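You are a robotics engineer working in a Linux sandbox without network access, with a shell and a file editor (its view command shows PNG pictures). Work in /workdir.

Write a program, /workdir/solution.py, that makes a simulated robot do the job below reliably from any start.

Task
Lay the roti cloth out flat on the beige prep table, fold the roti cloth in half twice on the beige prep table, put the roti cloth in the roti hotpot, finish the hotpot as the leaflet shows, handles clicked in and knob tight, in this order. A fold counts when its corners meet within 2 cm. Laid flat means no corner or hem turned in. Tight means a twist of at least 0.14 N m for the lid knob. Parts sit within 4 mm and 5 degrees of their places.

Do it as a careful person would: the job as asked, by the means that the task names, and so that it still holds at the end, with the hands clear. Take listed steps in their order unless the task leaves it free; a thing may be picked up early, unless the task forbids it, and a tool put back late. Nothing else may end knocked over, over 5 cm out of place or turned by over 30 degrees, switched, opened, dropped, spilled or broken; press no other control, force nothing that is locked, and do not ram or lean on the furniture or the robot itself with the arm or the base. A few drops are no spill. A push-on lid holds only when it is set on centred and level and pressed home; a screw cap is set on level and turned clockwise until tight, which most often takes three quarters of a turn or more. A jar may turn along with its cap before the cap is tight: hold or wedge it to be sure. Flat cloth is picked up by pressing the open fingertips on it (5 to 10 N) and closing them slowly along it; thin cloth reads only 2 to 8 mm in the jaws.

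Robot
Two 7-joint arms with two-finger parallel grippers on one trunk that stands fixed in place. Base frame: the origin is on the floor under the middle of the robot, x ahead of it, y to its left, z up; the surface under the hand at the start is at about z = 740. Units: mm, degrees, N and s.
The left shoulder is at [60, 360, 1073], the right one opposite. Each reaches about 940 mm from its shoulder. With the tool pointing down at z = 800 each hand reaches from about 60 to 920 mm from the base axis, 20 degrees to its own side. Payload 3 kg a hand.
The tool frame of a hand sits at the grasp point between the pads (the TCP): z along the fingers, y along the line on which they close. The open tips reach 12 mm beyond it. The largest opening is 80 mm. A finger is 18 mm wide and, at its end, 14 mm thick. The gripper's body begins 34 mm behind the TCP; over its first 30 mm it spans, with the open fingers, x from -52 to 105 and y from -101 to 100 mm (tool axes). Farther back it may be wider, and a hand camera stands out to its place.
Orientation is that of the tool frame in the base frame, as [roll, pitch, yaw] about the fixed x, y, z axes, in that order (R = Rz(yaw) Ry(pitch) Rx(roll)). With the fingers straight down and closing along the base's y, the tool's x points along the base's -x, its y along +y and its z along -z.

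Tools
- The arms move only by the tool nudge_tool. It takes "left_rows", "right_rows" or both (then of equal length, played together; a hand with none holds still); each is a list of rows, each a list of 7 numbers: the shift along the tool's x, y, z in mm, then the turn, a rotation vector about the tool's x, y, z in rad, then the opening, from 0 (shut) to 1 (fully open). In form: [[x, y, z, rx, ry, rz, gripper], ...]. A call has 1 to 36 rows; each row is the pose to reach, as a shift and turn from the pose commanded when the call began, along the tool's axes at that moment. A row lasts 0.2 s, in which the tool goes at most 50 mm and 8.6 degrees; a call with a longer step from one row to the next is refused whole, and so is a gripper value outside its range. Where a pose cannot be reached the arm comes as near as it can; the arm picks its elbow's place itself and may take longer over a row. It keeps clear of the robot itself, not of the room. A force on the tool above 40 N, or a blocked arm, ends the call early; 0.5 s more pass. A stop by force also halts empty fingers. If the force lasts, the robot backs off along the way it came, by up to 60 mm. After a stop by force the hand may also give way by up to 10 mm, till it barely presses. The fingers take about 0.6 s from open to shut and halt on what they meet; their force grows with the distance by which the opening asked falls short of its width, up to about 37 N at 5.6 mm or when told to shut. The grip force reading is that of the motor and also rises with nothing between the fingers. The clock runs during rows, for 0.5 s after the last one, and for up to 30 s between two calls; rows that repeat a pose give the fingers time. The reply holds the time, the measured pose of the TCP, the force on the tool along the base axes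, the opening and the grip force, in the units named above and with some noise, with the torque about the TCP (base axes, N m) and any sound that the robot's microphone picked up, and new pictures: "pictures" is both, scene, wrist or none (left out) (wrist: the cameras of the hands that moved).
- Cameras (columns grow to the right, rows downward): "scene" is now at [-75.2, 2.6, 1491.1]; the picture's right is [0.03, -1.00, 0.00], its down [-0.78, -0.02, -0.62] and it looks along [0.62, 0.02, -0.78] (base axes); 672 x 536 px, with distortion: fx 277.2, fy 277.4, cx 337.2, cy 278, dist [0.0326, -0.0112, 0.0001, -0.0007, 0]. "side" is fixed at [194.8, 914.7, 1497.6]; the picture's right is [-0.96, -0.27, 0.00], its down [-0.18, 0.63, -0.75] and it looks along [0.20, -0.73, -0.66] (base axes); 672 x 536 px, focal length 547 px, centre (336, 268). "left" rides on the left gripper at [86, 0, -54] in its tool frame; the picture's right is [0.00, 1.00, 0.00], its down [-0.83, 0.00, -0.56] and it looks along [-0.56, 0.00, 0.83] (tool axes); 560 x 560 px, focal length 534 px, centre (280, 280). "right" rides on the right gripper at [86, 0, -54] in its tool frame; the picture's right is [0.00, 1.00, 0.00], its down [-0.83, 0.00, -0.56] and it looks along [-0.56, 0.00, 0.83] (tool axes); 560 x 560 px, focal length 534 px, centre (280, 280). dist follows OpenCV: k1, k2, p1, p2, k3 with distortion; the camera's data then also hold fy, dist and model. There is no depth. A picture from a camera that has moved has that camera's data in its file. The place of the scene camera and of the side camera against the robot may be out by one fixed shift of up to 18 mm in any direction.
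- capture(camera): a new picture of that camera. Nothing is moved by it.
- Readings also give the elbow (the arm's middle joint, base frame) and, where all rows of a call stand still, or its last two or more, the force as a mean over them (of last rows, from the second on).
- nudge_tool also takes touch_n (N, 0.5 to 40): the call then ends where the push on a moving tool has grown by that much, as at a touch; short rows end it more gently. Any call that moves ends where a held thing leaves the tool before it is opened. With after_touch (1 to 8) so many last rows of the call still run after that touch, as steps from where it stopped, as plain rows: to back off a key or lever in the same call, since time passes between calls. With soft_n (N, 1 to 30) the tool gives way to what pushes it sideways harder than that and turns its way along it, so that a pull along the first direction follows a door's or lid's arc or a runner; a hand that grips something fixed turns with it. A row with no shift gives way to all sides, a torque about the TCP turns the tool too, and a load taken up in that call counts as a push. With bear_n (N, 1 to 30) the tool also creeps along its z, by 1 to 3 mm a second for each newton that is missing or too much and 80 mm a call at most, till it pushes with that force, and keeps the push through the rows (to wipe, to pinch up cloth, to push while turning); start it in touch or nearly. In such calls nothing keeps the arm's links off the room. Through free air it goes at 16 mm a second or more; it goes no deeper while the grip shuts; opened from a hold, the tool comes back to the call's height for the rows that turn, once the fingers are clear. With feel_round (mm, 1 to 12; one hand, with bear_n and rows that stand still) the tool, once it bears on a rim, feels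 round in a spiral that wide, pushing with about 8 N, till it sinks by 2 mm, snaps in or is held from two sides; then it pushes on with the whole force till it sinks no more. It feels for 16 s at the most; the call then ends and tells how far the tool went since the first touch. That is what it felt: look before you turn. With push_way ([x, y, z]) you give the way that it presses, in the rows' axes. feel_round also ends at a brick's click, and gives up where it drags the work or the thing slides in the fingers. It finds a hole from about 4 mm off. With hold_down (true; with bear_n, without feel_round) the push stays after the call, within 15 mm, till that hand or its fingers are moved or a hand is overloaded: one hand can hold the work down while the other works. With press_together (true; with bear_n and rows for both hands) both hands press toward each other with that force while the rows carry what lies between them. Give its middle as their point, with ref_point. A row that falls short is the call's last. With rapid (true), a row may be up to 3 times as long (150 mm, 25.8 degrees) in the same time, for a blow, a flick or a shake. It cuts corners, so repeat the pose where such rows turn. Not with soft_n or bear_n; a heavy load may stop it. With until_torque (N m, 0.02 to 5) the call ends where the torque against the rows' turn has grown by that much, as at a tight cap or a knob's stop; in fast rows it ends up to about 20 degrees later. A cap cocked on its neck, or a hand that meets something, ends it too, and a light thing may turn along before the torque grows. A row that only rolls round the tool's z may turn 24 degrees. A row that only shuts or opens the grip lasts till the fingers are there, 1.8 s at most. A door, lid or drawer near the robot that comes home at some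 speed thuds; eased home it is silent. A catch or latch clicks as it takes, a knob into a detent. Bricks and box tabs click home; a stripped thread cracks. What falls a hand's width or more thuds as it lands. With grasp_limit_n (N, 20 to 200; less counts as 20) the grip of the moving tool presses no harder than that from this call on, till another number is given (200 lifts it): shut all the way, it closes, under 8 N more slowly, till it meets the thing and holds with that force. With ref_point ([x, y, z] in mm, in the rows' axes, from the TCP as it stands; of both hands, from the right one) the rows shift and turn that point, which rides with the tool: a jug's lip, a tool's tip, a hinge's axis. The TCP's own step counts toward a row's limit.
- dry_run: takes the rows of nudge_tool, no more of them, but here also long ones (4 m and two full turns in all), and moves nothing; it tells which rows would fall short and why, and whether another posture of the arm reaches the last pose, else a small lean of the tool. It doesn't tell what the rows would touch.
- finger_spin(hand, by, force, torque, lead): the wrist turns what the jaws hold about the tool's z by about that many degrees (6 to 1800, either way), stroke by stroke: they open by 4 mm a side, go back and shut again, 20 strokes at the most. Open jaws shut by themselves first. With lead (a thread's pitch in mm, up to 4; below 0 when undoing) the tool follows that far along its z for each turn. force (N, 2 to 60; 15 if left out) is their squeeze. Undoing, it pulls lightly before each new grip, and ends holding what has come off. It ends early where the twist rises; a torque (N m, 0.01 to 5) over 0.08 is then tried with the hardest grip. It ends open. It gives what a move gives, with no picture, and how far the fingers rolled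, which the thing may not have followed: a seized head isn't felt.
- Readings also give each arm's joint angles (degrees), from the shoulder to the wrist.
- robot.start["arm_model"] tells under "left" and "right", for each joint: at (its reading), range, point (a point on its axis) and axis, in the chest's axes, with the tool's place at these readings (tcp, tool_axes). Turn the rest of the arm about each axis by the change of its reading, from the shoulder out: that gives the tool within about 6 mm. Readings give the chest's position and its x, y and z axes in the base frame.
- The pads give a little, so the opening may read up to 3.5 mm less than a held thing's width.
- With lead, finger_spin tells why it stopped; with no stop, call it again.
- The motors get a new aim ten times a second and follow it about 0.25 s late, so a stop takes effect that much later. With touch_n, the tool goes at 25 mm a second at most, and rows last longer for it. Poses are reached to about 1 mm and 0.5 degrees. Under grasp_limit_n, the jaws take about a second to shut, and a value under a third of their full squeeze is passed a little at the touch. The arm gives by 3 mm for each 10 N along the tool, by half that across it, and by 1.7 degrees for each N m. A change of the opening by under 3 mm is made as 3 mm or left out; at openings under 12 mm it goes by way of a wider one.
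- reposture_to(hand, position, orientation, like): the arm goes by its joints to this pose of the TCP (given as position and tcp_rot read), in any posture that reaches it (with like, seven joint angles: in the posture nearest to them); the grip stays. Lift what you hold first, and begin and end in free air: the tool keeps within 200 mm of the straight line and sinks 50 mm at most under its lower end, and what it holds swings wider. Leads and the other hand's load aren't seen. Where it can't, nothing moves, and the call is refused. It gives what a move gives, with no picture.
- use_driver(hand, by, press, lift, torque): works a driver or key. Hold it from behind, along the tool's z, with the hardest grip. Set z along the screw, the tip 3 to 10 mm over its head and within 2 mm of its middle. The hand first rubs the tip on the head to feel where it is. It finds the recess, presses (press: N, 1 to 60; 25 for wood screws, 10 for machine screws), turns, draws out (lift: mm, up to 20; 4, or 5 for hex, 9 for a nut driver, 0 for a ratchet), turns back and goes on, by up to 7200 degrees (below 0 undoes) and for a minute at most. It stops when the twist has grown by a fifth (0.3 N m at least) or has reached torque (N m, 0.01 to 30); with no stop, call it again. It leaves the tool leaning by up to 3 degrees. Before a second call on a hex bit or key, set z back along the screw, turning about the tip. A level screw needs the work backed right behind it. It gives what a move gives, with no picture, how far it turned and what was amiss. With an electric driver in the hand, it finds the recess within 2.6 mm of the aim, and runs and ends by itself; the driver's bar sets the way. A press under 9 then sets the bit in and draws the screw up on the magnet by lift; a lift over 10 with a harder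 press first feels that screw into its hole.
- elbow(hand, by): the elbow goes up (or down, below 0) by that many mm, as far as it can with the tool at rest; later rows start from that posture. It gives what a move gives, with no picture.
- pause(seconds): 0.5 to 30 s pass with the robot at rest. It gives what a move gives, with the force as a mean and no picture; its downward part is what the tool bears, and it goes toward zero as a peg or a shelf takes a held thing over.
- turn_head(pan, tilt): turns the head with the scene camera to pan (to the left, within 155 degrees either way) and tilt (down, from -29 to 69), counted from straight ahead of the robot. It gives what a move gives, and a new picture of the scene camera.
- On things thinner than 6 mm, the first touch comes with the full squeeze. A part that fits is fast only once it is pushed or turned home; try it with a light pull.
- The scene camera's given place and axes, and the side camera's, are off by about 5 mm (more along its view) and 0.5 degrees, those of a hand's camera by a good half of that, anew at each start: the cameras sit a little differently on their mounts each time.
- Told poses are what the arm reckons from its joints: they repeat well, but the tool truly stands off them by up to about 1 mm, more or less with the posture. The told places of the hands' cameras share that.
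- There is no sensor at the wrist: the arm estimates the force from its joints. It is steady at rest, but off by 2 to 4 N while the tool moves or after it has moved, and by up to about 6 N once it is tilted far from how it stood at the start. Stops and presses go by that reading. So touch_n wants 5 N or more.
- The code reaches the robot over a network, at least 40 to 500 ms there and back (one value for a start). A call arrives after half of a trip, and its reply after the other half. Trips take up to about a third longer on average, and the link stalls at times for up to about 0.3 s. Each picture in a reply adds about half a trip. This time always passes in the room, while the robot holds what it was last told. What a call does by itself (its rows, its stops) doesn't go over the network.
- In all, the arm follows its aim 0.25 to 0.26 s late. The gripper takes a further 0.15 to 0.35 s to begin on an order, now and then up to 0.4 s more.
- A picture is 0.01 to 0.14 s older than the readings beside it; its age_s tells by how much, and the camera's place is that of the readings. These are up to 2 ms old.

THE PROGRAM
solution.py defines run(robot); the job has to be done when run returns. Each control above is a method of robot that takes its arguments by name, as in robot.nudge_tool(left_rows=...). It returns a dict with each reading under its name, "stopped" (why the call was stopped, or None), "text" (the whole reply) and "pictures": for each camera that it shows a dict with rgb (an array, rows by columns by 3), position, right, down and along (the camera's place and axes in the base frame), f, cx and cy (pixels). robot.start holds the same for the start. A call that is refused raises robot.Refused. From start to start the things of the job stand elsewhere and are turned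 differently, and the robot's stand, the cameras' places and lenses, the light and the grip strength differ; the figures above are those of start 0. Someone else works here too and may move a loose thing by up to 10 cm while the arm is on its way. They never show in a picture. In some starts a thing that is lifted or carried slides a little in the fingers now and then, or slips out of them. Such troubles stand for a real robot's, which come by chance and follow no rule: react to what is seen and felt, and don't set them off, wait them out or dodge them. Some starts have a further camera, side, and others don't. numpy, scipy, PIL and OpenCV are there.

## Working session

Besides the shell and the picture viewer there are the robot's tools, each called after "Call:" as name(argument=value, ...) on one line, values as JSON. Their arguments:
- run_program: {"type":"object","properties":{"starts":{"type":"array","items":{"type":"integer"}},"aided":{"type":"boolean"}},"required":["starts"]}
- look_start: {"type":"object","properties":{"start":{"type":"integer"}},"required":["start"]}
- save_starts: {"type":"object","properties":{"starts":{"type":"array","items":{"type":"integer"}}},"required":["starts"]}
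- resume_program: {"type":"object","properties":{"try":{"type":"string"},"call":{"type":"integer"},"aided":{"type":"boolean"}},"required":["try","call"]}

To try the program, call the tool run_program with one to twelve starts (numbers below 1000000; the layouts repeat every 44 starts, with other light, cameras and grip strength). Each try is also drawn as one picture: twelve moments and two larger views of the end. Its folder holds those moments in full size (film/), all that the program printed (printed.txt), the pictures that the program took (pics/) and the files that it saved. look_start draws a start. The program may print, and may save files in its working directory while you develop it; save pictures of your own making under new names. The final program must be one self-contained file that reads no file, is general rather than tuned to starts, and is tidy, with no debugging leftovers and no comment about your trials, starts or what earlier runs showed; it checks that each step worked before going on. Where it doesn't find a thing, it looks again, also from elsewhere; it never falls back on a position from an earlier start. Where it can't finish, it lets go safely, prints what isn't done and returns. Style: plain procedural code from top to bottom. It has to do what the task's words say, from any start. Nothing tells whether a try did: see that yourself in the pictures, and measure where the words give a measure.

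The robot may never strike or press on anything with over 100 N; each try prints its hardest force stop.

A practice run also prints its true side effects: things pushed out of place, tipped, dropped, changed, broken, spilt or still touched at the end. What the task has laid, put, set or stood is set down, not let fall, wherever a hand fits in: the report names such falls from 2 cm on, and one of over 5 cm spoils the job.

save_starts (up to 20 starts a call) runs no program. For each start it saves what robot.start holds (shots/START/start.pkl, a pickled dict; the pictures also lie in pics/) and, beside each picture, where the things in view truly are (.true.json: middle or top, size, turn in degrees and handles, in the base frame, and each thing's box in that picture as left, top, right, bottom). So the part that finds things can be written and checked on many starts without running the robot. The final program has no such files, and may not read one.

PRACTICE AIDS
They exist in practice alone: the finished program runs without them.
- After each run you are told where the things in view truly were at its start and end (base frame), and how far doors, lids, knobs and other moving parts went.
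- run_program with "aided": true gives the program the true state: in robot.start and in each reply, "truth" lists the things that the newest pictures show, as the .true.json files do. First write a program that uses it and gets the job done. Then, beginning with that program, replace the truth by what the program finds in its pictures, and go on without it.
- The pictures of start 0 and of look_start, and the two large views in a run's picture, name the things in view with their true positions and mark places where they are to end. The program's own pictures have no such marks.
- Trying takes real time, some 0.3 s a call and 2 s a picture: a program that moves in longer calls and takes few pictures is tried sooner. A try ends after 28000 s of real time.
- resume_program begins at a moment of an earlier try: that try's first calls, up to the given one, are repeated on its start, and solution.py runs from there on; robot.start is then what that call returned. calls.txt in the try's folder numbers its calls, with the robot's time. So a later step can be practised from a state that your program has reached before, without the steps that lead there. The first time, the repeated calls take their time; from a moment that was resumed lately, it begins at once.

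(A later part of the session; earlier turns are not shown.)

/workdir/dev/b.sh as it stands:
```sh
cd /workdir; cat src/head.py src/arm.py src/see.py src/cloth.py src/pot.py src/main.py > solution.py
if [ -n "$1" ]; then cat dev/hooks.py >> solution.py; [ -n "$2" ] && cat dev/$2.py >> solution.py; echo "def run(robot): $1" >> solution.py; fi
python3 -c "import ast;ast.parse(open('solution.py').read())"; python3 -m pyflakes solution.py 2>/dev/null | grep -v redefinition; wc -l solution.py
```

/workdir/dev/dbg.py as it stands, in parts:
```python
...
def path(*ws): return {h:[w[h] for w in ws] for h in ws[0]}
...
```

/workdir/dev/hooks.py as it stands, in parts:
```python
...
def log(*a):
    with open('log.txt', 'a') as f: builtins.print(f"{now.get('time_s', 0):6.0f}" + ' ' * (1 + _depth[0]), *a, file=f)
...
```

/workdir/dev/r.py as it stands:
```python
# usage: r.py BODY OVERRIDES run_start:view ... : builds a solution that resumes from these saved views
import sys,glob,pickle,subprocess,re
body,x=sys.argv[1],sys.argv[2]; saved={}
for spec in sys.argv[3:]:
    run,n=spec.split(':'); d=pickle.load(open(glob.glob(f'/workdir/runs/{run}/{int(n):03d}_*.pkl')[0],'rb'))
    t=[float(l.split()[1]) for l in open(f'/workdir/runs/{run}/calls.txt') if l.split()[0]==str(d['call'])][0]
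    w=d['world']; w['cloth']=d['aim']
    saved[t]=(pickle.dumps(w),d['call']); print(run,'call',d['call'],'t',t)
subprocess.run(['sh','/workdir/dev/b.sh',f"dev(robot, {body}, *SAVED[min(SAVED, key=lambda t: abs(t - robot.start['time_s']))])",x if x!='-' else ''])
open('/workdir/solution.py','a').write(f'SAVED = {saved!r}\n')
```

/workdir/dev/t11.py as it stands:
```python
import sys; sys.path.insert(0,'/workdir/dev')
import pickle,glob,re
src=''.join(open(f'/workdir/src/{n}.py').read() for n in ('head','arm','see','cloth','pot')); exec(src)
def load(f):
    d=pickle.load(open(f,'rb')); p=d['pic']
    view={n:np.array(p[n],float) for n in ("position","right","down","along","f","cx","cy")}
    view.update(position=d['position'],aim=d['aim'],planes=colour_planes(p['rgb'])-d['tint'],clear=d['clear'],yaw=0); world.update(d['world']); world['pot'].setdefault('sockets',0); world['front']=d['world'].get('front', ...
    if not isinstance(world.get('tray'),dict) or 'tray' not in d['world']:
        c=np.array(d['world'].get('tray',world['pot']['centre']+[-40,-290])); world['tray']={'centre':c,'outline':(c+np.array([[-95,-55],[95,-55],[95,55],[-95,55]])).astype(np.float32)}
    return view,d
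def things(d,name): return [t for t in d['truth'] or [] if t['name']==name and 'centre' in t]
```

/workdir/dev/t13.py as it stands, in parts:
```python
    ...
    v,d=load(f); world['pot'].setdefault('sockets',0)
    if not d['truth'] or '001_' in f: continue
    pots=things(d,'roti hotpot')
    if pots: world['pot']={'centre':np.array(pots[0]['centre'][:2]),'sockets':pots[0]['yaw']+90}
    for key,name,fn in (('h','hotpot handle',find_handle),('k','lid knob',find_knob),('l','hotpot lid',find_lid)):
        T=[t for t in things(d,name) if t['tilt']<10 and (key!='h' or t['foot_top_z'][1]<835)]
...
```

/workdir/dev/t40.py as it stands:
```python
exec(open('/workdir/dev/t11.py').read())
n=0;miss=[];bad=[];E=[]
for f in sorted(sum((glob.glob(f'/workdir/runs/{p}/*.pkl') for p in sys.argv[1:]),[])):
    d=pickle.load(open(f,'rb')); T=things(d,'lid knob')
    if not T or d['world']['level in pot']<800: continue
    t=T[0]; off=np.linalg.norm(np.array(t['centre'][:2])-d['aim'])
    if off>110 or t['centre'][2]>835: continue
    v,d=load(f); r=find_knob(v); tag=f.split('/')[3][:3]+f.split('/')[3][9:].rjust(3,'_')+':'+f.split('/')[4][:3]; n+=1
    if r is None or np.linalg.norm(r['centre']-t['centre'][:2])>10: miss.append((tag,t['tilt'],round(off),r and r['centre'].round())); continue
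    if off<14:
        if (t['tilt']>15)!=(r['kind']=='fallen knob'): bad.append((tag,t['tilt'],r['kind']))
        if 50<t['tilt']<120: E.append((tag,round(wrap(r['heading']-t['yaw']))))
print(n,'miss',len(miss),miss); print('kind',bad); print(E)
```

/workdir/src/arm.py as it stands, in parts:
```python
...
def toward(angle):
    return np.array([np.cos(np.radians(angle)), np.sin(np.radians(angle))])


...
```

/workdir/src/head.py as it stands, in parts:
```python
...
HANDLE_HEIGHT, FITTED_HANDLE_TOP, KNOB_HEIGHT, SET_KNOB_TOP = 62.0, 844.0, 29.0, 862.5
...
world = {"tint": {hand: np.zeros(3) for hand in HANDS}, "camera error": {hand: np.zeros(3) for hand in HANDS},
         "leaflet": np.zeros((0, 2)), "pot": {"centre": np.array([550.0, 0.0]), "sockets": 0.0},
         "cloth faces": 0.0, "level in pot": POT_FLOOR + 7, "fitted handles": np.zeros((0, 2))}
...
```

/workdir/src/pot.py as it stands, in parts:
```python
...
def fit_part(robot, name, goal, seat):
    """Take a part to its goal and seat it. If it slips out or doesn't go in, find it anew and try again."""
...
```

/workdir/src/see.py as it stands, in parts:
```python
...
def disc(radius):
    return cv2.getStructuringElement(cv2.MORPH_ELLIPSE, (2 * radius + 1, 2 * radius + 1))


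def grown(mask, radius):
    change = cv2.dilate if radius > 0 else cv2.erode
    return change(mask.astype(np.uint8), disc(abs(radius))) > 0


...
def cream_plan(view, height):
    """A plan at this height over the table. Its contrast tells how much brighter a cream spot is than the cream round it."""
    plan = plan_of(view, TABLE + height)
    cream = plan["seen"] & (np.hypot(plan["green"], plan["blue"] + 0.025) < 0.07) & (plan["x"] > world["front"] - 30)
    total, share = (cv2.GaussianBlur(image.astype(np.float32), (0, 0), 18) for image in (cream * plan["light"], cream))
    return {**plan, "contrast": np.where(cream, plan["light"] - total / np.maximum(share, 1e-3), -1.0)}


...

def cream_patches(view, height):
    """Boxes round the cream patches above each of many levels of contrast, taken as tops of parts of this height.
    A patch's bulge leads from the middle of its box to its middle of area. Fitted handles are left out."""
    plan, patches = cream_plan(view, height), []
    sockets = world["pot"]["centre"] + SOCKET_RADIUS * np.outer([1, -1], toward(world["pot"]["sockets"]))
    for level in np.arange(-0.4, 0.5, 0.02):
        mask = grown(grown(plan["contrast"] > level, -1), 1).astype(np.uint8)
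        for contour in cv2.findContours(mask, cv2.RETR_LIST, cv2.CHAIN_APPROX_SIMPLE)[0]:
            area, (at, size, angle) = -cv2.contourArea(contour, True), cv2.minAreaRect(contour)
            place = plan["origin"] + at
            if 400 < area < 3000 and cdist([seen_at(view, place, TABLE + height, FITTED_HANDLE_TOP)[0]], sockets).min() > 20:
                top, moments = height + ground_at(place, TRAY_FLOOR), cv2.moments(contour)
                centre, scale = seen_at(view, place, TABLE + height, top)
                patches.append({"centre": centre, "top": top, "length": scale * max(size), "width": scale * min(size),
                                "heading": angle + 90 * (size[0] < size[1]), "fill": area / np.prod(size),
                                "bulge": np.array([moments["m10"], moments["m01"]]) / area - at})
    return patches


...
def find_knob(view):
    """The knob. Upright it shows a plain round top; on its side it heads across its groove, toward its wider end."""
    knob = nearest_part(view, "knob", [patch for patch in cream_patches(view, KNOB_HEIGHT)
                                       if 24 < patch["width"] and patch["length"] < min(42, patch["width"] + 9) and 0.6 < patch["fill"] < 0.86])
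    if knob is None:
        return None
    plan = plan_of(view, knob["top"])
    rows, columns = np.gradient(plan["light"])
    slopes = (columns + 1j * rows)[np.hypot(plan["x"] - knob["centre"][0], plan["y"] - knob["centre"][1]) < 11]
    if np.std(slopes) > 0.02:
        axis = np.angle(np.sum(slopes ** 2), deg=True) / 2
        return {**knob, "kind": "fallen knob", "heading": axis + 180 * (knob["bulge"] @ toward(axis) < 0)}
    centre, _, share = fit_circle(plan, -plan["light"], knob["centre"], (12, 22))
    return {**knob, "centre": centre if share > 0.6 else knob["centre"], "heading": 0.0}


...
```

View /workdir/dev/v.png

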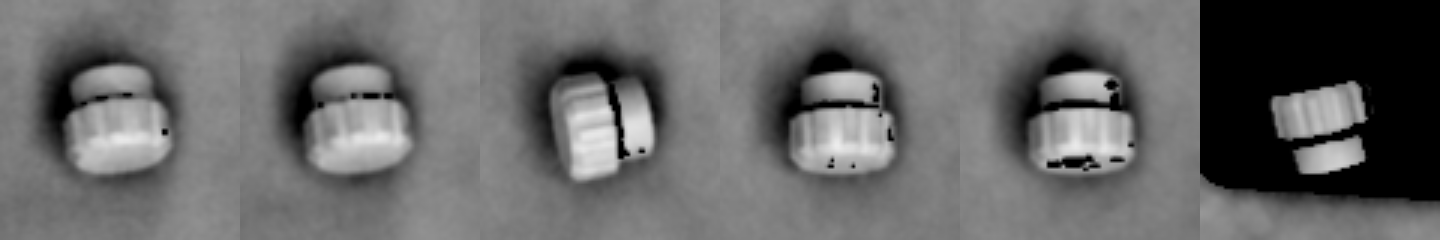

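```bash
cd /workdir && python3 - <<'E'
import sys; sys.path.insert(0,'/workdir/dev'); from ed import *
sub('see','def cream_patches(view, height):','def cream_patches(view, height, groove=0):')
sub('see','''    A patch's bulge leads from the middle of its box to its middle of area. Fitted handles are left out."""
    plan, patches = cream_plan(view, height), []
''','''    Grooves of that half width are bridged. A patch's bulge leads from the middle of its box to its middle of area.
    Fitted handles are left out."""
    plan, patches = cream_plan(view, height), []
    contrast = cv2.morphologyEx(plan["contrast"], cv2.MORPH_CLOSE, disc(groove))
''')
sub('see','grown(grown(plan["contrast"] > level, -1), 1)','grown(grown(contrast > level, -1), 1)')
sub('see','cream_patches(view, KNOB_HEIGHT)','cream_patches(view, KNOB_HEIGHT, groove=2)')
E
python3 dev/t40.py '09[4-6]*' | head -2 & python3 dev/t40.py '08[7-9]*' '09[0-3]*' | head -2; wait; sed -i "s/(('h','hotpot handle',find_handle),('k','lid knob',find_knob),('l','hotpot lid',find_lid))/[x for x in (('h','hotpot handle',find_handle),('k','lid knob',find_knob),('l','hotpot lid',find_lid)) if x[0] in sys.argv[2]]/; s/if not d\['truth'\] or '001_' in f: continue/if not d['truth'] or not np.any(d['world']['tint']['right']) or 'tray' not in d['world']: continue/" dev/t13.py; python3 dev/t13.py 'runs/089*/*.pkl' k | tail & python3 dev/t13.py 'runs/09[4-6]*/0[12]*.pkl' k | tail -20; wait
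```

```text
41 miss 0 []
kind []
125 miss 1 [('094_47:046', 28, 45, None)]
kind []
tilted k 089_start35:058 115 [  1.7   0.5 -20.    0. ]
big k 089_start35:064 [ -0.2   0.2 -10.    0. ]
tilted k 089_start35:064 90 [ -0.2   0.2 -10.    0. ]
big k 089_start35:065 [ 0.1  0.2 -9.   0. ]
tilted k 089_start35:065 90 [ 0.1  0.2 -9.   0. ]
big k 089_start35:066 [-0.1  0.6 -9.   0. ]
tilted k 089_start35:066 90 [-0.1  0.6 -9.   0. ]
big k 089_start35:067 [ 0.2  0.  -9.   0. ]
tilted k 089_start35:067 90 [ 0.2  0.  -9.   0. ]
k 9 mean [-0.35  0.16  1.    0.  ] sd [0.44 0.42 0.   0.  ] max [1.1 1.  1.  0. ]
FALSE k 094_start46:029 [391.   6.] [385.0, -400.0, 758.0]
```

```bash
cd /workdir && sed -n '/DROP lid/,$p' runs/092_start46/log.txt | head -8 | cut -c1-160; cat > dev/x7.py <<'E'
def lidtest(robot):
    c = world['tray']; world['tray'] = {'centre': c, 'outline': (c + np.array([[-95, -55], [95, -55], [95, 55], [-95, 55]])).astype(np.float32)}
    world['fitted handles'] = world['pot']['centre'] + 149 * np.outer([1, -1], toward(world['pot']['sockets']))
    world['bare'] = np.array([427., -714.]); world['lid'] = np.array([324., -328.])
    fit_part(robot, 'lid', lid_goal, seat_lid); log('finished')
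E
ls runs/092_start46/*.pkl | sed -n 30,38p
```

```text
   290   DROP lid 0.77 [('[324,-328,787]', 15)]
   299   take lid (call 128)
   308    #35 lid {centre:[328,-323.1] top:802.2 normal:[0,0,1]} ('err', '[4,4.9]', 114.0)
   315    MOVE SHORT {'right': ('[312.8,-291.3,943.6,68.8,-1.5,-1.1]', '[318.4,-333.6,834,51.1,-15.5,-1.1]', '[62.5,-72.1,-61.8,173.9,-61,73.4,-11.7]')}
   322    #37 lid {centre:[328.6,-323.3] top:802.1 normal:[0,0,1]} ('err', '[4.6,4.7]', 114.0)
   328    MOVE SHORT {'right': ('[312.9,-292.2,943.5,68.6,-1.6,-1.1]', '[318.5,-333.8,834.1,51.1,-15.6,-1.3]', '[62.8,-72.8,-62.3,173.8,-61.6,74,-11.2]')}
   335    #39 lid {centre:[328.4,-323.3] top:802.4 normal:[0,0,1]} ('err', '[4.4,4.7]', 114.0)
   342    MOVE SHORT {'right': ('[312.4,-291.8,943.8,68.5,-1.4,-0.8]', '[318.6,-333.7,834.2,51.1,-15.6,-1.2]', '[62.7,-72.2,-61.8,173.7,-60.8,73.7,-11.4]')}
runs/092_start46/030_locate.pkl
runs/092_start46/031_take.pkl
runs/092_start46/032_fit_part.pkl
runs/092_start46/033_locate.pkl
runs/092_start46/034_locate.pkl
runs/092_start46/035_locate.pkl
runs/092_start46/036_take.pkl
runs/092_start46/037_locate.pkl
runs/092_start46/038_take.pkl
```

```bash
cd /workdir && python3 dev/r.py lidtest x7 092_start46:33
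```

```text
1477 solution.py
092_start46 call 130 t 302.7
```

Call:
resume_program(try="092_start46", call=130, aided=true)

```text
start 46: the program ran to its end; ended at 385 s after 36 calls; force stops 0; side effects: none; picture: runs/097_start46/film.png
truly, at the start (base frame, mm): roti cloth middle [456.0, 64.0, 763.0], its own corners [[363.0, 93.0, 741.0], [482.0, 95.0, 741.0], [580.0, 89.0, 741.0], [436.0, -8.0, 798.0]], 29% lying open; beige prep table top [645.0, -180.0, 740.0], turned -90.0 degrees; roti hotpot top [498.0, -133.0, 752.0], turned -164.0 degrees; roti hotpot middle [498.0, -133.0, 775.0], turned -164.0 degrees; hotpot lid middle [427.0, -714.0, 758.0], turned 55.0 degrees; lid knob middle [385.0, -400.0, 758.0], turned -90.0 degrees; hotpot handle middle [433.0, -400.0, 778.0], turned -90.0 degrees; hotpot handle middle [497.0, -400.0, 778.0], turned -90.0 degrees; handle tray middle [445.0, -400.0, 750.0], turned -90.0 degrees
truly, at the end (base frame, mm): roti cloth middle [545.0, 430.0, 748.0], its own corners [[474.0, 488.0, 741.0], [594.0, 480.0, 741.0], [642.0, 315.0, 741.0], [515.0, 333.0, 741.0]], 37% lying open; beige prep table top [645.0, -180.0, 740.0], turned -90.0 degrees; roti hotpot top [498.0, -136.0, 752.0], turned -164.0 degrees; roti hotpot middle [498.0, -136.0, 775.0], turned -164.0 degrees; hotpot lid middle [499.0, -135.0, 821.0], turned -82.0 degrees; lid knob middle [374.0, -463.0, 758.0], turned -154.0 degrees; hotpot handle middle [457.0, 7.0, 813.0], turned -164.0 degrees; hotpot handle middle [539.0, -280.0, 813.0], turned -164.0 degrees
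```

```bash
cd /workdir && d=$(ls -d runs/097* | head -1); echo $d; cut -c1-170 $d/log.txt | sed 's, \[\[[^c]*\] (call, (call,' | head -50
```

```text
runs/097_start46
   305  take lid (call 132)
   309   #2 lid {kind:lid centre:[328.3,-323.2] top:801.1 heading:0} ('err', '[4.3,4.8]', 114.0)
   312   close_on [318.6,-333.6,810,8.6,33.4,13.6] (call 136)
   318    feel_down [318.6,-333.6,810,8.6,33.4,13.6] (call 138)
   321     -> 809.8 gaps 28.1 24.4
   323    -> True gaps 28.1 4.9
   323   lay_clear lid {kind:lid centre:[319.1,-333] top:807.1 heading:0} [45,0] (call 140)
   323    carry lid [428,-714.3,790,98.6,45,0] (call 140)
   331     -> True gaps 28.1 5.1
   334    feel_down [428,-714.3,745,98.6,45,0] (call 144)
   336     -> 781.9 gaps 28.1 5.1
   342   #4 lid {kind:lid centre:[427.4,-713.7] top:777.3 heading:0} ('err', '[-1.6,0.3]', -154.0)
   344   close_on [426.9,-714.1,780.8,-0,-0.1,0.2] (call 151)
   352    feel_down [426.9,-714.1,780.8,-0,-0.1,0.2] (call 153)
   354     -> 780.7 gaps 28.1 24.7
   356    -> True gaps 28.1 4.9
   356   -> [426.7,-714.4,780.7,0.2,-0.2,0.4] gaps 28.1 4.9
   356  carry lid [497.3,-137,842,72,0,0] (call 155)
   366   -> True gaps 28.1 4.9
   366  feel_down [497.3,-137,832,72,0,0] (call 158)
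   370   -> 843.9 gaps 28.1 4.9
   370  press_down 8 (call 159)
   373   -> 843.9 gaps 28.1 4.9
   381  #6 lid {kind:lid centre:[497.7,-135.5] top:841.1 heading:0} ('err', '[-1.3,-0.5]', -82.0)
   384  finished
   384  END cpu 3 {left:[2.5,-2.2,4.9] right:[-2.8,0.7,-1.8]}
```

```bash
cd /workdir && cp -r src old/src_098; cat dev/x3.py | head -40; sh dev/b.sh "dev(robot)" x9
```

```text
_find_pot = find_pot
def find_pot(view):
    r = _find_pot(view)
    if view['position'][2] < 1100: log('potglance', brief(r), brief(world['pot']))
    return r
_over = over_cloth
def over_cloth(robot):
    r = _over(robot)
    if not r: log('!! NOT OVER CLOTH')
    return r
def cloth_only(robot):
    now.update(robot.start); grip.update({h: 80 for h in HANDS}); survey(robot); fold_and_stow(robot); log('finished')
def cloth_test(robot):
    fold_and_stow(robot); log('finished')
def fold_only(robot):
    now.update(robot.start); grip.update({h: 80 for h in HANDS}); survey(robot); log('RESULT', fold_once(robot) and fold_again(robot)); log('finished')
_flat = flat_corners
def flat_corners(cloth):
    r = _flat(cloth)
    if r is not None: log('diag', brief(np.subtract(*np.linalg.norm(r[2:] - r[:2], axis=1))))
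    return r
def spread_test(robot):
    spread(robot); log('finished')
def unfold_test(robot):
    cloth = view_cloth(robot, TABLE + 6)
    shake_out(robot, cloth, max(cloth["bends"], key=lambda bend: bend["tip"] @ toward(world["cloth faces"] - 45))); spread(robot); log('finished')
1509 solution.py
```

Call:
run_program(starts=[36,37,38,39,104,64,120,55,57,58,59,61], aided=true)

```text
start 36: the program ran to its end; ended at 560 s after 265 calls; force stops 0; side effects: none; picture: runs/098_start36/film.png
truly, at the start (base frame, mm): roti cloth middle [602.0, 103.0, 753.0], its own corners [[519.0, 143.0, 741.0], [609.0, 156.0, 741.0], [756.0, 96.0, 741.0], [593.0, -22.0, 740.0]], 37% lying open; beige prep table top [745.0, -180.0, 740.0], turned -90.0 degrees; roti hotpot top [526.0, -117.0, 752.0], turned 118.0 degrees; roti hotpot middle [526.0, -117.0, 775.0], turned 118.0 degrees; hotpot lid middle [613.0, -673.0, 758.0], turned -113.0 degrees; lid knob middle [463.0, -387.0, 758.0], turned -94.0 degrees; hotpot handle middle [511.0, -390.0, 778.0], turned -94.0 degrees; hotpot handle middle [575.0, -394.0, 778.0], turned -94.0 degrees; handle tray middle [523.0, -391.0, 750.0], turned -94.0 degrees; hotpot leaflet middle [876.0, -28.0, 873.0], turned -97.0 degrees
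truly, at the end (base frame, mm): roti cloth middle [524.0, -122.0, 755.0], its own corners [[458.0, -61.0, 757.0], [459.0, -56.0, 756.0], [461.0, -53.0, 753.0], [465.0, -53.0, 753.0]], 28% lying open; beige prep table top [745.0, -180.0, 740.0], turned -90.0 degrees; roti hotpot top [528.0, -116.0, 752.0], turned 117.0 degrees; roti hotpot middle [528.0, -116.0, 775.0], turned 117.0 degrees; hotpot lid middle [530.0, -115.0, 821.0], turned -40.0 degrees; lid knob middle [530.0, -115.0, 845.0], turned -22.0 degrees; hotpot handle middle [661.0, -48.0, 813.0], turned -63.0 degrees; hotpot handle middle [395.0, -183.0, 813.0], turned -63.0 degrees; handle tray middle [522.0, -391.0, 750.0], turned -94.0 degrees
  return _methods._mean(a, axis=axis, dtype=dtype,
  ret = ret.dtype.type(ret / rcount)
The cloth lies folded in the hotpot, and the hotpot is finished.

start 37: the program ran to its end; ended at 707 s after 299 calls; force stops 0; side effects: none; picture: runs/098_start37/film.png
truly, at the start (base frame, mm): roti cloth middle [534.0, 114.0, 755.0], its own corners [[440.0, 125.0, 741.0], [530.0, 166.0, 741.0], [673.0, 160.0, 741.0], [594.0, 19.0, 749.0]], 34% lying open; beige prep table top [745.0, -180.0, 740.0], turned -90.0 degrees; roti hotpot top [504.0, -86.0, 752.0], turned -121.0 degrees; roti hotpot middle [504.0, -86.0, 775.0], turned -121.0 degrees; hotpot lid middle [645.0, -679.0, 758.0], turned -34.0 degrees; lid knob middle [453.0, -406.0, 758.0], turned -86.0 degrees; hotpot handle middle [501.0, -402.0, 778.0], turned -86.0 degrees; hotpot handle middle [565.0, -398.0, 778.0], turned -86.0 degrees; handle tray middle [513.0, -402.0, 750.0], turned -86.0 degrees
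truly, at the end (base frame, mm): roti cloth middle [505.0, -94.0, 755.0], its own corners [[445.0, -27.0, 753.0], [440.0, -32.0, 756.0], [440.0, -26.0, 755.0], [441.0, -27.0, 754.0]], 27% lying open; beige prep table top [745.0, -180.0, 740.0], turned -90.0 degrees; roti hotpot top [507.0, -89.0, 752.0], turned -121.0 degrees; roti hotpot middle [507.0, -89.0, 775.0], turned -121.0 degrees; hotpot lid middle [510.0, -87.0, 821.0], turned 30.0 degrees; lid knob middle [510.0, -87.0, 845.0], turned -21.0 degrees; hotpot handle middle [379.0, -13.0, 813.0], turned -120.0 degrees; hotpot handle middle [636.0, -165.0, 813.0], turned -122.0 degrees; handle tray middle [513.0, -402.0, 750.0], turned -86.0 degrees
The cloth lies folded in the hotpot, and the hotpot is finished.

start 38: the program ran to its end; ended at 757 s after 303 calls; force stops 1, the hardest at 40 N; side effects: none; picture: runs/098_start38/film.png
truly, at the start (base frame, mm): roti cloth middle [502.0, 194.0, 756.0], its own corners [[428.0, 217.0, 741.0], [521.0, 256.0, 741.0], [646.0, 221.0, 741.0], [494.0, 154.0, 741.0]], 30% lying open; beige prep table top [695.0, -80.0, 740.0], turned -90.0 degrees; roti hotpot top [527.0, -1.0, 752.0], turned 62.0 degrees; roti hotpot middle [527.0, -1.0, 775.0], turned 62.0 degrees; hotpot lid middle [550.0, -531.0, 758.0], turned 12.0 degrees; lid knob middle [421.0, -286.0, 758.0], turned -95.0 degrees; hotpot handle middle [469.0, -290.0, 778.0], turned -95.0 degrees; hotpot handle middle [533.0, -295.0, 778.0], turned -95.0 degrees; handle tray middle [481.0, -291.0, 750.0], turned -95.0 degrees; hotpot leaflet middle [856.0, 67.0, 873.0], turned -89.0 degrees
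truly, at the end (base frame, mm): roti cloth middle [526.0, -2.0, 754.0], its own corners [[462.0, 66.0, 754.0], [463.0, 65.0, 753.0], [464.0, 57.0, 756.0], [464.0, 61.0, 756.0]], 27% lying open; beige prep table top [695.0, -80.0, 740.0], turned -90.0 degrees; roti hotpot top [529.0, -3.0, 752.0], turned 62.0 degrees; roti hotpot middle [529.0, -3.0, 775.0], turned 62.0 degrees; hotpot lid middle [531.0, -1.0, 821.0], turned 93.0 degrees; lid knob middle [531.0, -1.0, 845.0], turned -16.0 degrees; hotpot handle middle [398.0, 68.0, 813.0], turned -118.0 degrees; hotpot handle middle [661.0, -73.0, 813.0], turned -119.0 degrees; handle tray middle [481.0, -291.0, 750.0], turned -95.0 degrees
The cloth lies folded in the hotpot, and the hotpot is finished.

start 39: the program ran to its end; ended at 647 s after 303 calls; force stops 0; side effects: none; picture: runs/098_start39/film.png
truly, at the start (base frame, mm): roti cloth middle [529.0, 172.0, 761.0], its own corners [[450.0, 202.0, 741.0], [553.0, 235.0, 741.0], [681.0, 183.0, 741.0], [512.0, 125.0, 775.0]], 31% lying open; beige prep table top [695.0, -130.0, 740.0], turned -90.0 degrees; roti hotpot top [499.0, -34.0, 752.0], turned 157.0 degrees; roti hotpot middle [499.0, -34.0, 775.0], turned 157.0 degrees; hotpot lid middle [571.0, -613.0, 758.0], turned -13.0 degrees; lid knob middle [437.0, -328.0, 758.0], turned -90.0 degrees; hotpot handle middle [485.0, -327.0, 778.0], turned -90.0 degrees; hotpot handle middle [549.0, -327.0, 778.0], turned -90.0 degrees; handle tray middle [497.0, -327.0, 750.0], turned -90.0 degrees; hotpot leaflet middle [857.0, 47.0, 873.0], turned -79.0 degrees
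truly, at the end (base frame, mm): roti cloth middle [497.0, -36.0, 755.0], its own corners [[437.0, 32.0, 753.0], [434.0, 25.0, 755.0], [434.0, 33.0, 754.0], [436.0, 30.0, 753.0]], 27% lying open; beige prep table top [695.0, -130.0, 740.0], turned -90.0 degrees; roti hotpot top [502.0, -31.0, 752.0], turned 156.0 degrees; roti hotpot middle [502.0, -31.0, 775.0], turned 156.0 degrees; hotpot lid middle [503.0, -30.0, 821.0], turned 43.0 degrees; lid knob middle [503.0, -30.0, 845.0], turned -21.0 degrees; hotpot handle middle [562.0, 105.0, 813.0], turned -24.0 degrees; hotpot handle middle [441.0, -167.0, 813.0], turned -24.0 degrees; handle tray middle [497.0, -327.0, 750.0], turned -90.0 degrees
The cloth lies folded in the hotpot, and the hotpot is finished.

start 104: the program ran to its end; ended at 669 s after 294 calls; force stops 0; side effects: none; picture: runs/098_start104/film.png
truly, at the start (base frame, mm): roti cloth middle [696.0, 238.0, 755.0], its own corners [[586.0, 252.0, 741.0], [688.0, 285.0, 741.0], [826.0, 284.0, 741.0], [729.0, 120.0, 741.0]], 35% lying open; beige prep table top [795.0, -80.0, 740.0], turned -90.0 degrees; roti hotpot top [617.0, 20.0, 752.0], turned 145.0 degrees; roti hotpot middle [617.0, 20.0, 775.0], turned 145.0 degrees; hotpot lid middle [625.0, -593.0, 758.0], turned -160.0 degrees; lid knob middle [536.0, -298.0, 758.0], turned -90.0 degrees; hotpot handle middle [584.0, -298.0, 778.0], turned -90.0 degrees; hotpot handle middle [648.0, -298.0, 778.0], turned -90.0 degrees; handle tray middle [596.0, -298.0, 750.0], turned -90.0 degrees
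truly, at the end (base frame, mm): roti cloth middle [595.0, 0.0, 755.0], its own corners [[530.0, 66.0, 754.0], [532.0, 67.0, 753.0], [536.0, 68.0, 753.0], [532.0, 58.0, 756.0]], 26% lying open; beige prep table top [795.0, -80.0, 740.0], turned -90.0 degrees; roti hotpot top [598.0, 4.0, 752.0], turned 144.0 degrees; roti hotpot middle [598.0, 4.0, 775.0], turned 144.0 degrees; hotpot lid middle [599.0, 6.0, 821.0], turned -81.0 degrees; lid knob middle [599.0, 6.0, 845.0], turned -10.0 degrees; hotpot handle middle [685.0, 125.0, 813.0], turned -36.0 degrees; hotpot handle middle [511.0, -117.0, 813.0], turned -35.0 degrees; handle tray middle [596.0, -298.0, 750.0], turned -90.0 degrees
The cloth lies folded in the hotpot, and the hotpot is finished.

start 64: the program ran to its end; ended at 635 s after 282 calls; force stops 0; side effects: none; picture: runs/098_start64/film.png
truly, at the start (base frame, mm): roti cloth middle [582.0, 149.0, 756.0], its own corners [[505.0, 175.0, 741.0], [591.0, 188.0, 741.0], [735.0, 135.0, 741.0], [645.0, 172.0, 750.0]], 26% lying open; beige prep table top [795.0, -130.0, 740.0], turned -90.0 degrees; roti hotpot top [620.0, -54.0, 752.0], turned 111.0 degrees; roti hotpot middle [620.0, -54.0, 775.0], turned 111.0 degrees; hotpot lid middle [565.0, -646.0, 758.0], turned 50.0 degrees; lid knob middle [514.0, -337.0, 758.0], turned -95.0 degrees; hotpot handle middle [562.0, -342.0, 778.0], turned -95.0 degrees; hotpot handle middle [626.0, -348.0, 778.0], turned -95.0 degrees; handle tray middle [574.0, -343.0, 750.0], turned -95.0 degrees
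truly, at the end (base frame, mm): roti cloth middle [623.0, -53.0, 754.0], its own corners [[561.0, 16.0, 753.0], [565.0, 17.0, 753.0], [559.0, 9.0, 756.0], [562.0, 15.0, 755.0]], 27% lying open; beige prep table top [795.0, -130.0, 740.0], turned -90.0 degrees; roti hotpot top [627.0, -52.0, 752.0], turned 111.0 degrees; roti hotpot middle [627.0, -52.0, 775.0], turned 111.0 degrees; hotpot lid middle [628.0, -51.0, 821.0], turned 113.0 degrees; lid knob middle [628.0, -51.0, 845.0], turned -33.0 degrees; hotpot handle middle [487.0, -104.0, 813.0], turned -69.0 degrees; hotpot handle middle [766.0, 1.0, 813.0], turned -69.0 degrees; handle tray middle [574.0, -343.0, 750.0], turned -95.0 degrees
  return _methods._mean(a, axis=axis, dtype=dtype,
  ret = ret.dtype.type(ret / rcount)
The cloth lies folded in the hotpot, and the hotpot is finished.

start 120: the program ran to its end; ended at 1248 s after 498 calls; force stops 0; side effects: none; picture: runs/098_start120/film.png
truly, at the start (base frame, mm): roti cloth middle [697.0, 165.0, 756.0], its own corners [[602.0, 154.0, 741.0], [646.0, 206.0, 741.0], [821.0, 233.0, 741.0], [778.0, 165.0, 762.0]], 29% lying open; beige prep table top [795.0, -130.0, 740.0], turned -90.0 degrees; roti hotpot top [667.0, -51.0, 752.0], turned -86.0 degrees; roti hotpot middle [667.0, -51.0, 775.0], turned -86.0 degrees; hotpot lid middle [585.0, -628.0, 758.0], turned 45.0 degrees; lid knob middle [542.0, -330.0, 758.0], turned -83.0 degrees; hotpot handle middle [590.0, -325.0, 778.0], turned -83.0 degrees; hotpot handle middle [653.0, -317.0, 778.0], turned -83.0 degrees; handle tray middle [602.0, -323.0, 750.0], turned -83.0 degrees; hotpot leaflet middle [956.0, 48.0, 873.0], turned -90.0 degrees
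truly, at the end (base frame, mm): roti cloth middle [635.0, -66.0, 755.0], its own corners [[570.0, -8.0, 757.0], [572.0, -3.0, 757.0], [573.0, -4.0, 755.0], [574.0, -1.0, 755.0]], 27% lying open; roti hotpot top [639.0, -61.0, 752.0], turned -85.0 degrees; roti hotpot middle [639.0, -61.0, 775.0], turned -85.0 degrees; hotpot lid middle [641.0, -61.0, 821.0], turned 107.0 degrees; lid knob middle [641.0, -61.0, 845.0], turned -21.0 degrees; hotpot handle middle [491.0, -74.0, 813.0], turned -85.0 degrees; hotpot handle middle [788.0, -49.0, 813.0], turned -85.0 degrees; handle tray middle [602.0, -323.0, 750.0], turned -83.0 degrees
  return _methods._mean(a, axis=axis, dtype=dtype,
  ret = ret.dtype.type(ret / rcount)
The cloth lies folded in the hotpot, and the hotpot is finished.

start 55: the program ran to its end; ended at 589 s after 267 calls; force stops 0; side effects: none; picture: runs/098_start55/film.png
truly, at the start (base frame, mm): roti cloth middle [599.0, 141.0, 752.0], its own corners [[510.0, 161.0, 741.0], [605.0, 184.0, 740.0], [747.0, 162.0, 741.0], [664.0, 59.0, 741.0]], 32% lying open; beige prep table top [795.0, -130.0, 740.0], turned -90.0 degrees; roti hotpot top [607.0, -68.0, 752.0], turned -82.0 degrees; roti hotpot middle [607.0, -68.0, 775.0], turned -82.0 degrees; hotpot lid middle [667.0, -611.0, 758.0], turned 103.0 degrees; lid knob middle [493.0, -318.0, 758.0], turned -79.0 degrees; hotpot handle middle [540.0, -309.0, 778.0], turned -79.0 degrees; hotpot handle middle [603.0, -297.0, 778.0], turned -79.0 degrees; handle tray middle [552.0, -307.0, 750.0], turned -79.0 degrees
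truly, at the end (base frame, mm): roti cloth middle [608.0, -63.0, 755.0], its own corners [[543.0, 2.0, 754.0], [545.0, 5.0, 753.0], [547.0, 8.0, 753.0], [543.0, -5.0, 755.0]], 27% lying open; beige prep table top [795.0, -130.0, 740.0], turned -90.0 degrees; roti hotpot top [609.0, -66.0, 752.0], turned -82.0 degrees; roti hotpot middle [609.0, -66.0, 775.0], turned -82.0 degrees; hotpot lid middle [610.0, -65.0, 821.0], turned 176.0 degrees; lid knob middle [610.0, -65.0, 845.0], turned -6.0 degrees; hotpot handle middle [757.0, -45.0, 813.0], turned -82.0 degrees; hotpot handle middle [462.0, -88.0, 813.0], turned -82.0 degrees; handle tray middle [552.0, -307.0, 750.0], turned -79.0 degrees
The cloth lies folded in the hotpot, and the hotpot is finished.

start 57: the program ran to its end; ended at 681 s after 282 calls; force stops 0; side effects: none; picture: runs/098_start57/film.png
truly, at the start (base frame, mm): roti cloth middle [597.0, 242.0, 757.0], its own corners [[490.0, 256.0, 741.0], [597.0, 293.0, 741.0], [724.0, 276.0, 741.0], [570.0, 204.0, 741.0]], 32% lying open; beige prep table top [745.0, -80.0, 740.0], turned -90.0 degrees; roti hotpot top [525.0, 4.0, 752.0], turned -156.0 degrees; roti hotpot middle [525.0, 4.0, 775.0], turned -156.0 degrees; hotpot lid middle [570.0, -635.0, 758.0], turned 163.0 degrees; lid knob middle [493.0, -286.0, 758.0], turned -89.0 degrees; hotpot handle middle [541.0, -286.0, 778.0], turned -89.0 degrees; hotpot handle middle [605.0, -285.0, 778.0], turned -89.0 degrees; handle tray middle [553.0, -286.0, 750.0], turned -89.0 degrees; hotpot leaflet middle [877.0, 91.0, 873.0], turned -75.0 degrees
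truly, at the end (base frame, mm): roti cloth middle [524.0, 19.0, 755.0], its own corners [[469.0, 91.0, 753.0], [463.0, 83.0, 755.0], [465.0, 84.0, 755.0], [468.0, 88.0, 753.0]], 27% lying open; beige prep table top [745.0, -80.0, 740.0], turned -90.0 degrees; roti hotpot top [526.0, 11.0, 752.0], turned -159.0 degrees; roti hotpot middle [526.0, 11.0, 775.0], turned -159.0 degrees; hotpot lid middle [526.0, 13.0, 821.0], turned -117.0 degrees; lid knob middle [526.0, 13.0, 845.0], turned -13.0 degrees; hotpot handle middle [578.0, -129.0, 813.0], turned -160.0 degrees; hotpot handle middle [474.0, 150.0, 813.0], turned -159.0 degrees; handle tray middle [553.0, -286.0, 750.0], turned -89.0 degrees
The cloth lies folded in the hotpot, and the hotpot is finished.

start 58: the program ran to its end; ended at 538 s after 246 calls; force stops 0; side effects: none; picture: runs/098_start58/film.png
truly, at the start (base frame, mm): roti cloth middle [462.0, 83.0, 757.0], its own corners [[378.0, 107.0, 741.0], [496.0, 131.0, 741.0], [607.0, 115.0, 741.0], [461.0, 22.0, 741.0]], 29% lying open; beige prep table top [695.0, -180.0, 740.0], turned -90.0 degrees; roti hotpot top [531.0, -106.0, 752.0], turned 132.0 degrees; roti hotpot middle [531.0, -106.0, 775.0], turned 132.0 degrees; hotpot lid middle [530.0, -651.0, 758.0], turned 27.0 degrees; lid knob middle [435.0, -400.0, 758.0], turned -90.0 degrees; hotpot handle middle [483.0, -400.0, 778.0], turned -90.0 degrees; hotpot handle middle [547.0, -400.0, 778.0], turned -90.0 degrees; handle tray middle [495.0, -400.0, 750.0], turned -90.0 degrees; hotpot leaflet middle [860.0, -43.0, 873.0], turned -89.0 degrees
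truly, at the end (base frame, mm): roti cloth middle [531.0, -106.0, 755.0], its own corners [[469.0, -43.0, 760.0], [468.0, -37.0, 755.0], [474.0, -36.0, 754.0], [476.0, -38.0, 753.0]], 27% lying open; beige prep table top [695.0, -180.0, 740.0], turned -90.0 degrees; roti hotpot top [533.0, -103.0, 752.0], turned 129.0 degrees; roti hotpot middle [533.0, -103.0, 775.0], turned 129.0 degrees; hotpot lid middle [535.0, -102.0, 821.0], turned 104.0 degrees; lid knob middle [535.0, -102.0, 845.0], turned -17.0 degrees; hotpot handle middle [417.0, -196.0, 813.0], turned -52.0 degrees; hotpot handle middle [650.0, -10.0, 813.0], turned -51.0 degrees; handle tray middle [495.0, -400.0, 750.0], turned -90.0 degrees
The cloth lies folded in the hotpot, and the hotpot is finished.

start 59: the program ran to its end; ended at 593 s after 253 calls; force stops 0; side effects: none; picture: runs/098_start59/film.png
truly, at the start (base frame, mm): roti cloth middle [447.0, 116.0, 754.0], its own corners [[356.0, 139.0, 741.0], [438.0, 173.0, 741.0], [597.0, 157.0, 741.0], [464.0, -5.0, 741.0]], 40% lying open; beige prep table top [645.0, -180.0, 740.0], turned -90.0 degrees; roti hotpot top [485.0, -134.0, 752.0], turned 78.0 degrees; roti hotpot middle [485.0, -134.0, 775.0], turned 78.0 degrees; hotpot lid middle [392.0, -677.0, 758.0], turned -92.0 degrees; lid knob middle [356.0, -394.0, 758.0], turned -81.0 degrees; hotpot handle middle [404.0, -387.0, 778.0], turned -81.0 degrees; hotpot handle middle [467.0, -376.0, 778.0], turned -81.0 degrees; handle tray middle [416.0, -385.0, 750.0], turned -81.0 degrees
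truly, at the end (base frame, mm): roti cloth middle [486.0, -136.0, 755.0], its own corners [[438.0, -61.0, 756.0], [440.0, -55.0, 755.0], [443.0, -55.0, 754.0], [446.0, -60.0, 753.0]], 27% lying open; beige prep table top [645.0, -180.0, 740.0], turned -90.0 degrees; roti hotpot top [489.0, -133.0, 752.0], turned 63.0 degrees; roti hotpot middle [489.0, -133.0, 775.0], turned 63.0 degrees; hotpot lid middle [491.0, -132.0, 821.0], turned -33.0 degrees; lid knob middle [491.0, -132.0, 845.0], turned 75.0 degrees; hotpot handle middle [622.0, -201.0, 813.0], turned -118.0 degrees; hotpot handle middle [357.0, -64.0, 813.0], turned -117.0 degrees; handle tray middle [416.0, -385.0, 750.0], turned -81.0 degrees
The cloth lies folded in the hotpot, and the hotpot is finished.

start 61: the program ran to its end; ended at 626 s after 260 calls; force stops 0; side effects: none; picture: runs/098_start61/film.png
truly, at the start (base frame, mm): roti cloth middle [489.0, 65.0, 755.0], its own corners [[406.0, 84.0, 741.0], [474.0, 126.0, 741.0], [649.0, 30.0, 741.0], [473.0, 20.0, 773.0]], 34% lying open; beige prep table top [645.0, -230.0, 740.0], turned -90.0 degrees; roti hotpot top [491.0, -150.0, 752.0], turned -173.0 degrees; roti hotpot middle [491.0, -150.0, 775.0], turned -173.0 degrees; hotpot lid middle [454.0, -727.0, 758.0], turned 8.0 degrees; lid knob middle [366.0, -419.0, 758.0], turned -88.0 degrees; hotpot handle middle [414.0, -417.0, 778.0], turned -88.0 degrees; hotpot handle middle [478.0, -415.0, 778.0], turned -88.0 degrees; handle tray middle [426.0, -417.0, 750.0], turned -88.0 degrees; hotpot leaflet middle [787.0, -11.0, 873.0], turned -86.0 degrees
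truly, at the end (base frame, mm): roti cloth middle [489.0, -148.0, 755.0], its own corners [[426.0, -80.0, 754.0], [428.0, -78.0, 753.0], [431.0, -78.0, 753.0], [429.0, -88.0, 755.0]], 27% lying open; beige prep table top [645.0, -230.0, 740.0], turned -90.0 degrees; roti hotpot top [493.0, -146.0, 752.0], turned -174.0 degrees; roti hotpot middle [493.0, -146.0, 775.0], turned -174.0 degrees; hotpot lid middle [494.0, -144.0, 821.0], turned 77.0 degrees; lid knob middle [494.0, -144.0, 845.0], turned 71.0 degrees; hotpot handle middle [509.0, -294.0, 813.0], turned -174.0 degrees; hotpot handle middle [476.0, 2.0, 813.0], turned -173.0 degrees; handle tray middle [426.0, -417.0, 750.0], turned -88.0 degrees
The cloth lies folded in the hotpot, and the hotpot is finished.
```

```bash
cd /workdir; ls; wc -l src/*.py; cat dev/b.sh; ls runs | tail -20
```

```text
dev
old
pics
runs
shots
solution.py
src
start0
  258 src/arm.py
  370 src/cloth.py
   66 src/head.py
   35 src/main.py
  280 src/pot.py
  385 src/see.py
 1394 total
cd /workdir; cat src/head.py src/arm.py src/see.py src/cloth.py src/pot.py src/main.py > solution.py
if [ -n "$1" ]; then cat dev/hooks.py >> solution.py; [ -n "$2" ] && cat dev/$2.py >> solution.py; echo "def run(robot): $1" >> solution.py; fi
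python3 -c "import ast;ast.parse(open('solution.py').read())"; python3 -m pyflakes solution.py 2>/dev/null | grep -v redefinition; wc -l solution.py
095_start54
096_start50
096_start52
096_start53
096_start60
096_start73
096_start76
097_start46
098_start104
098_start120
098_start36
098_start37
098_start38
098_start39
098_start55
098_start57
098_start58
098_start59
098_start61
098_start64
```

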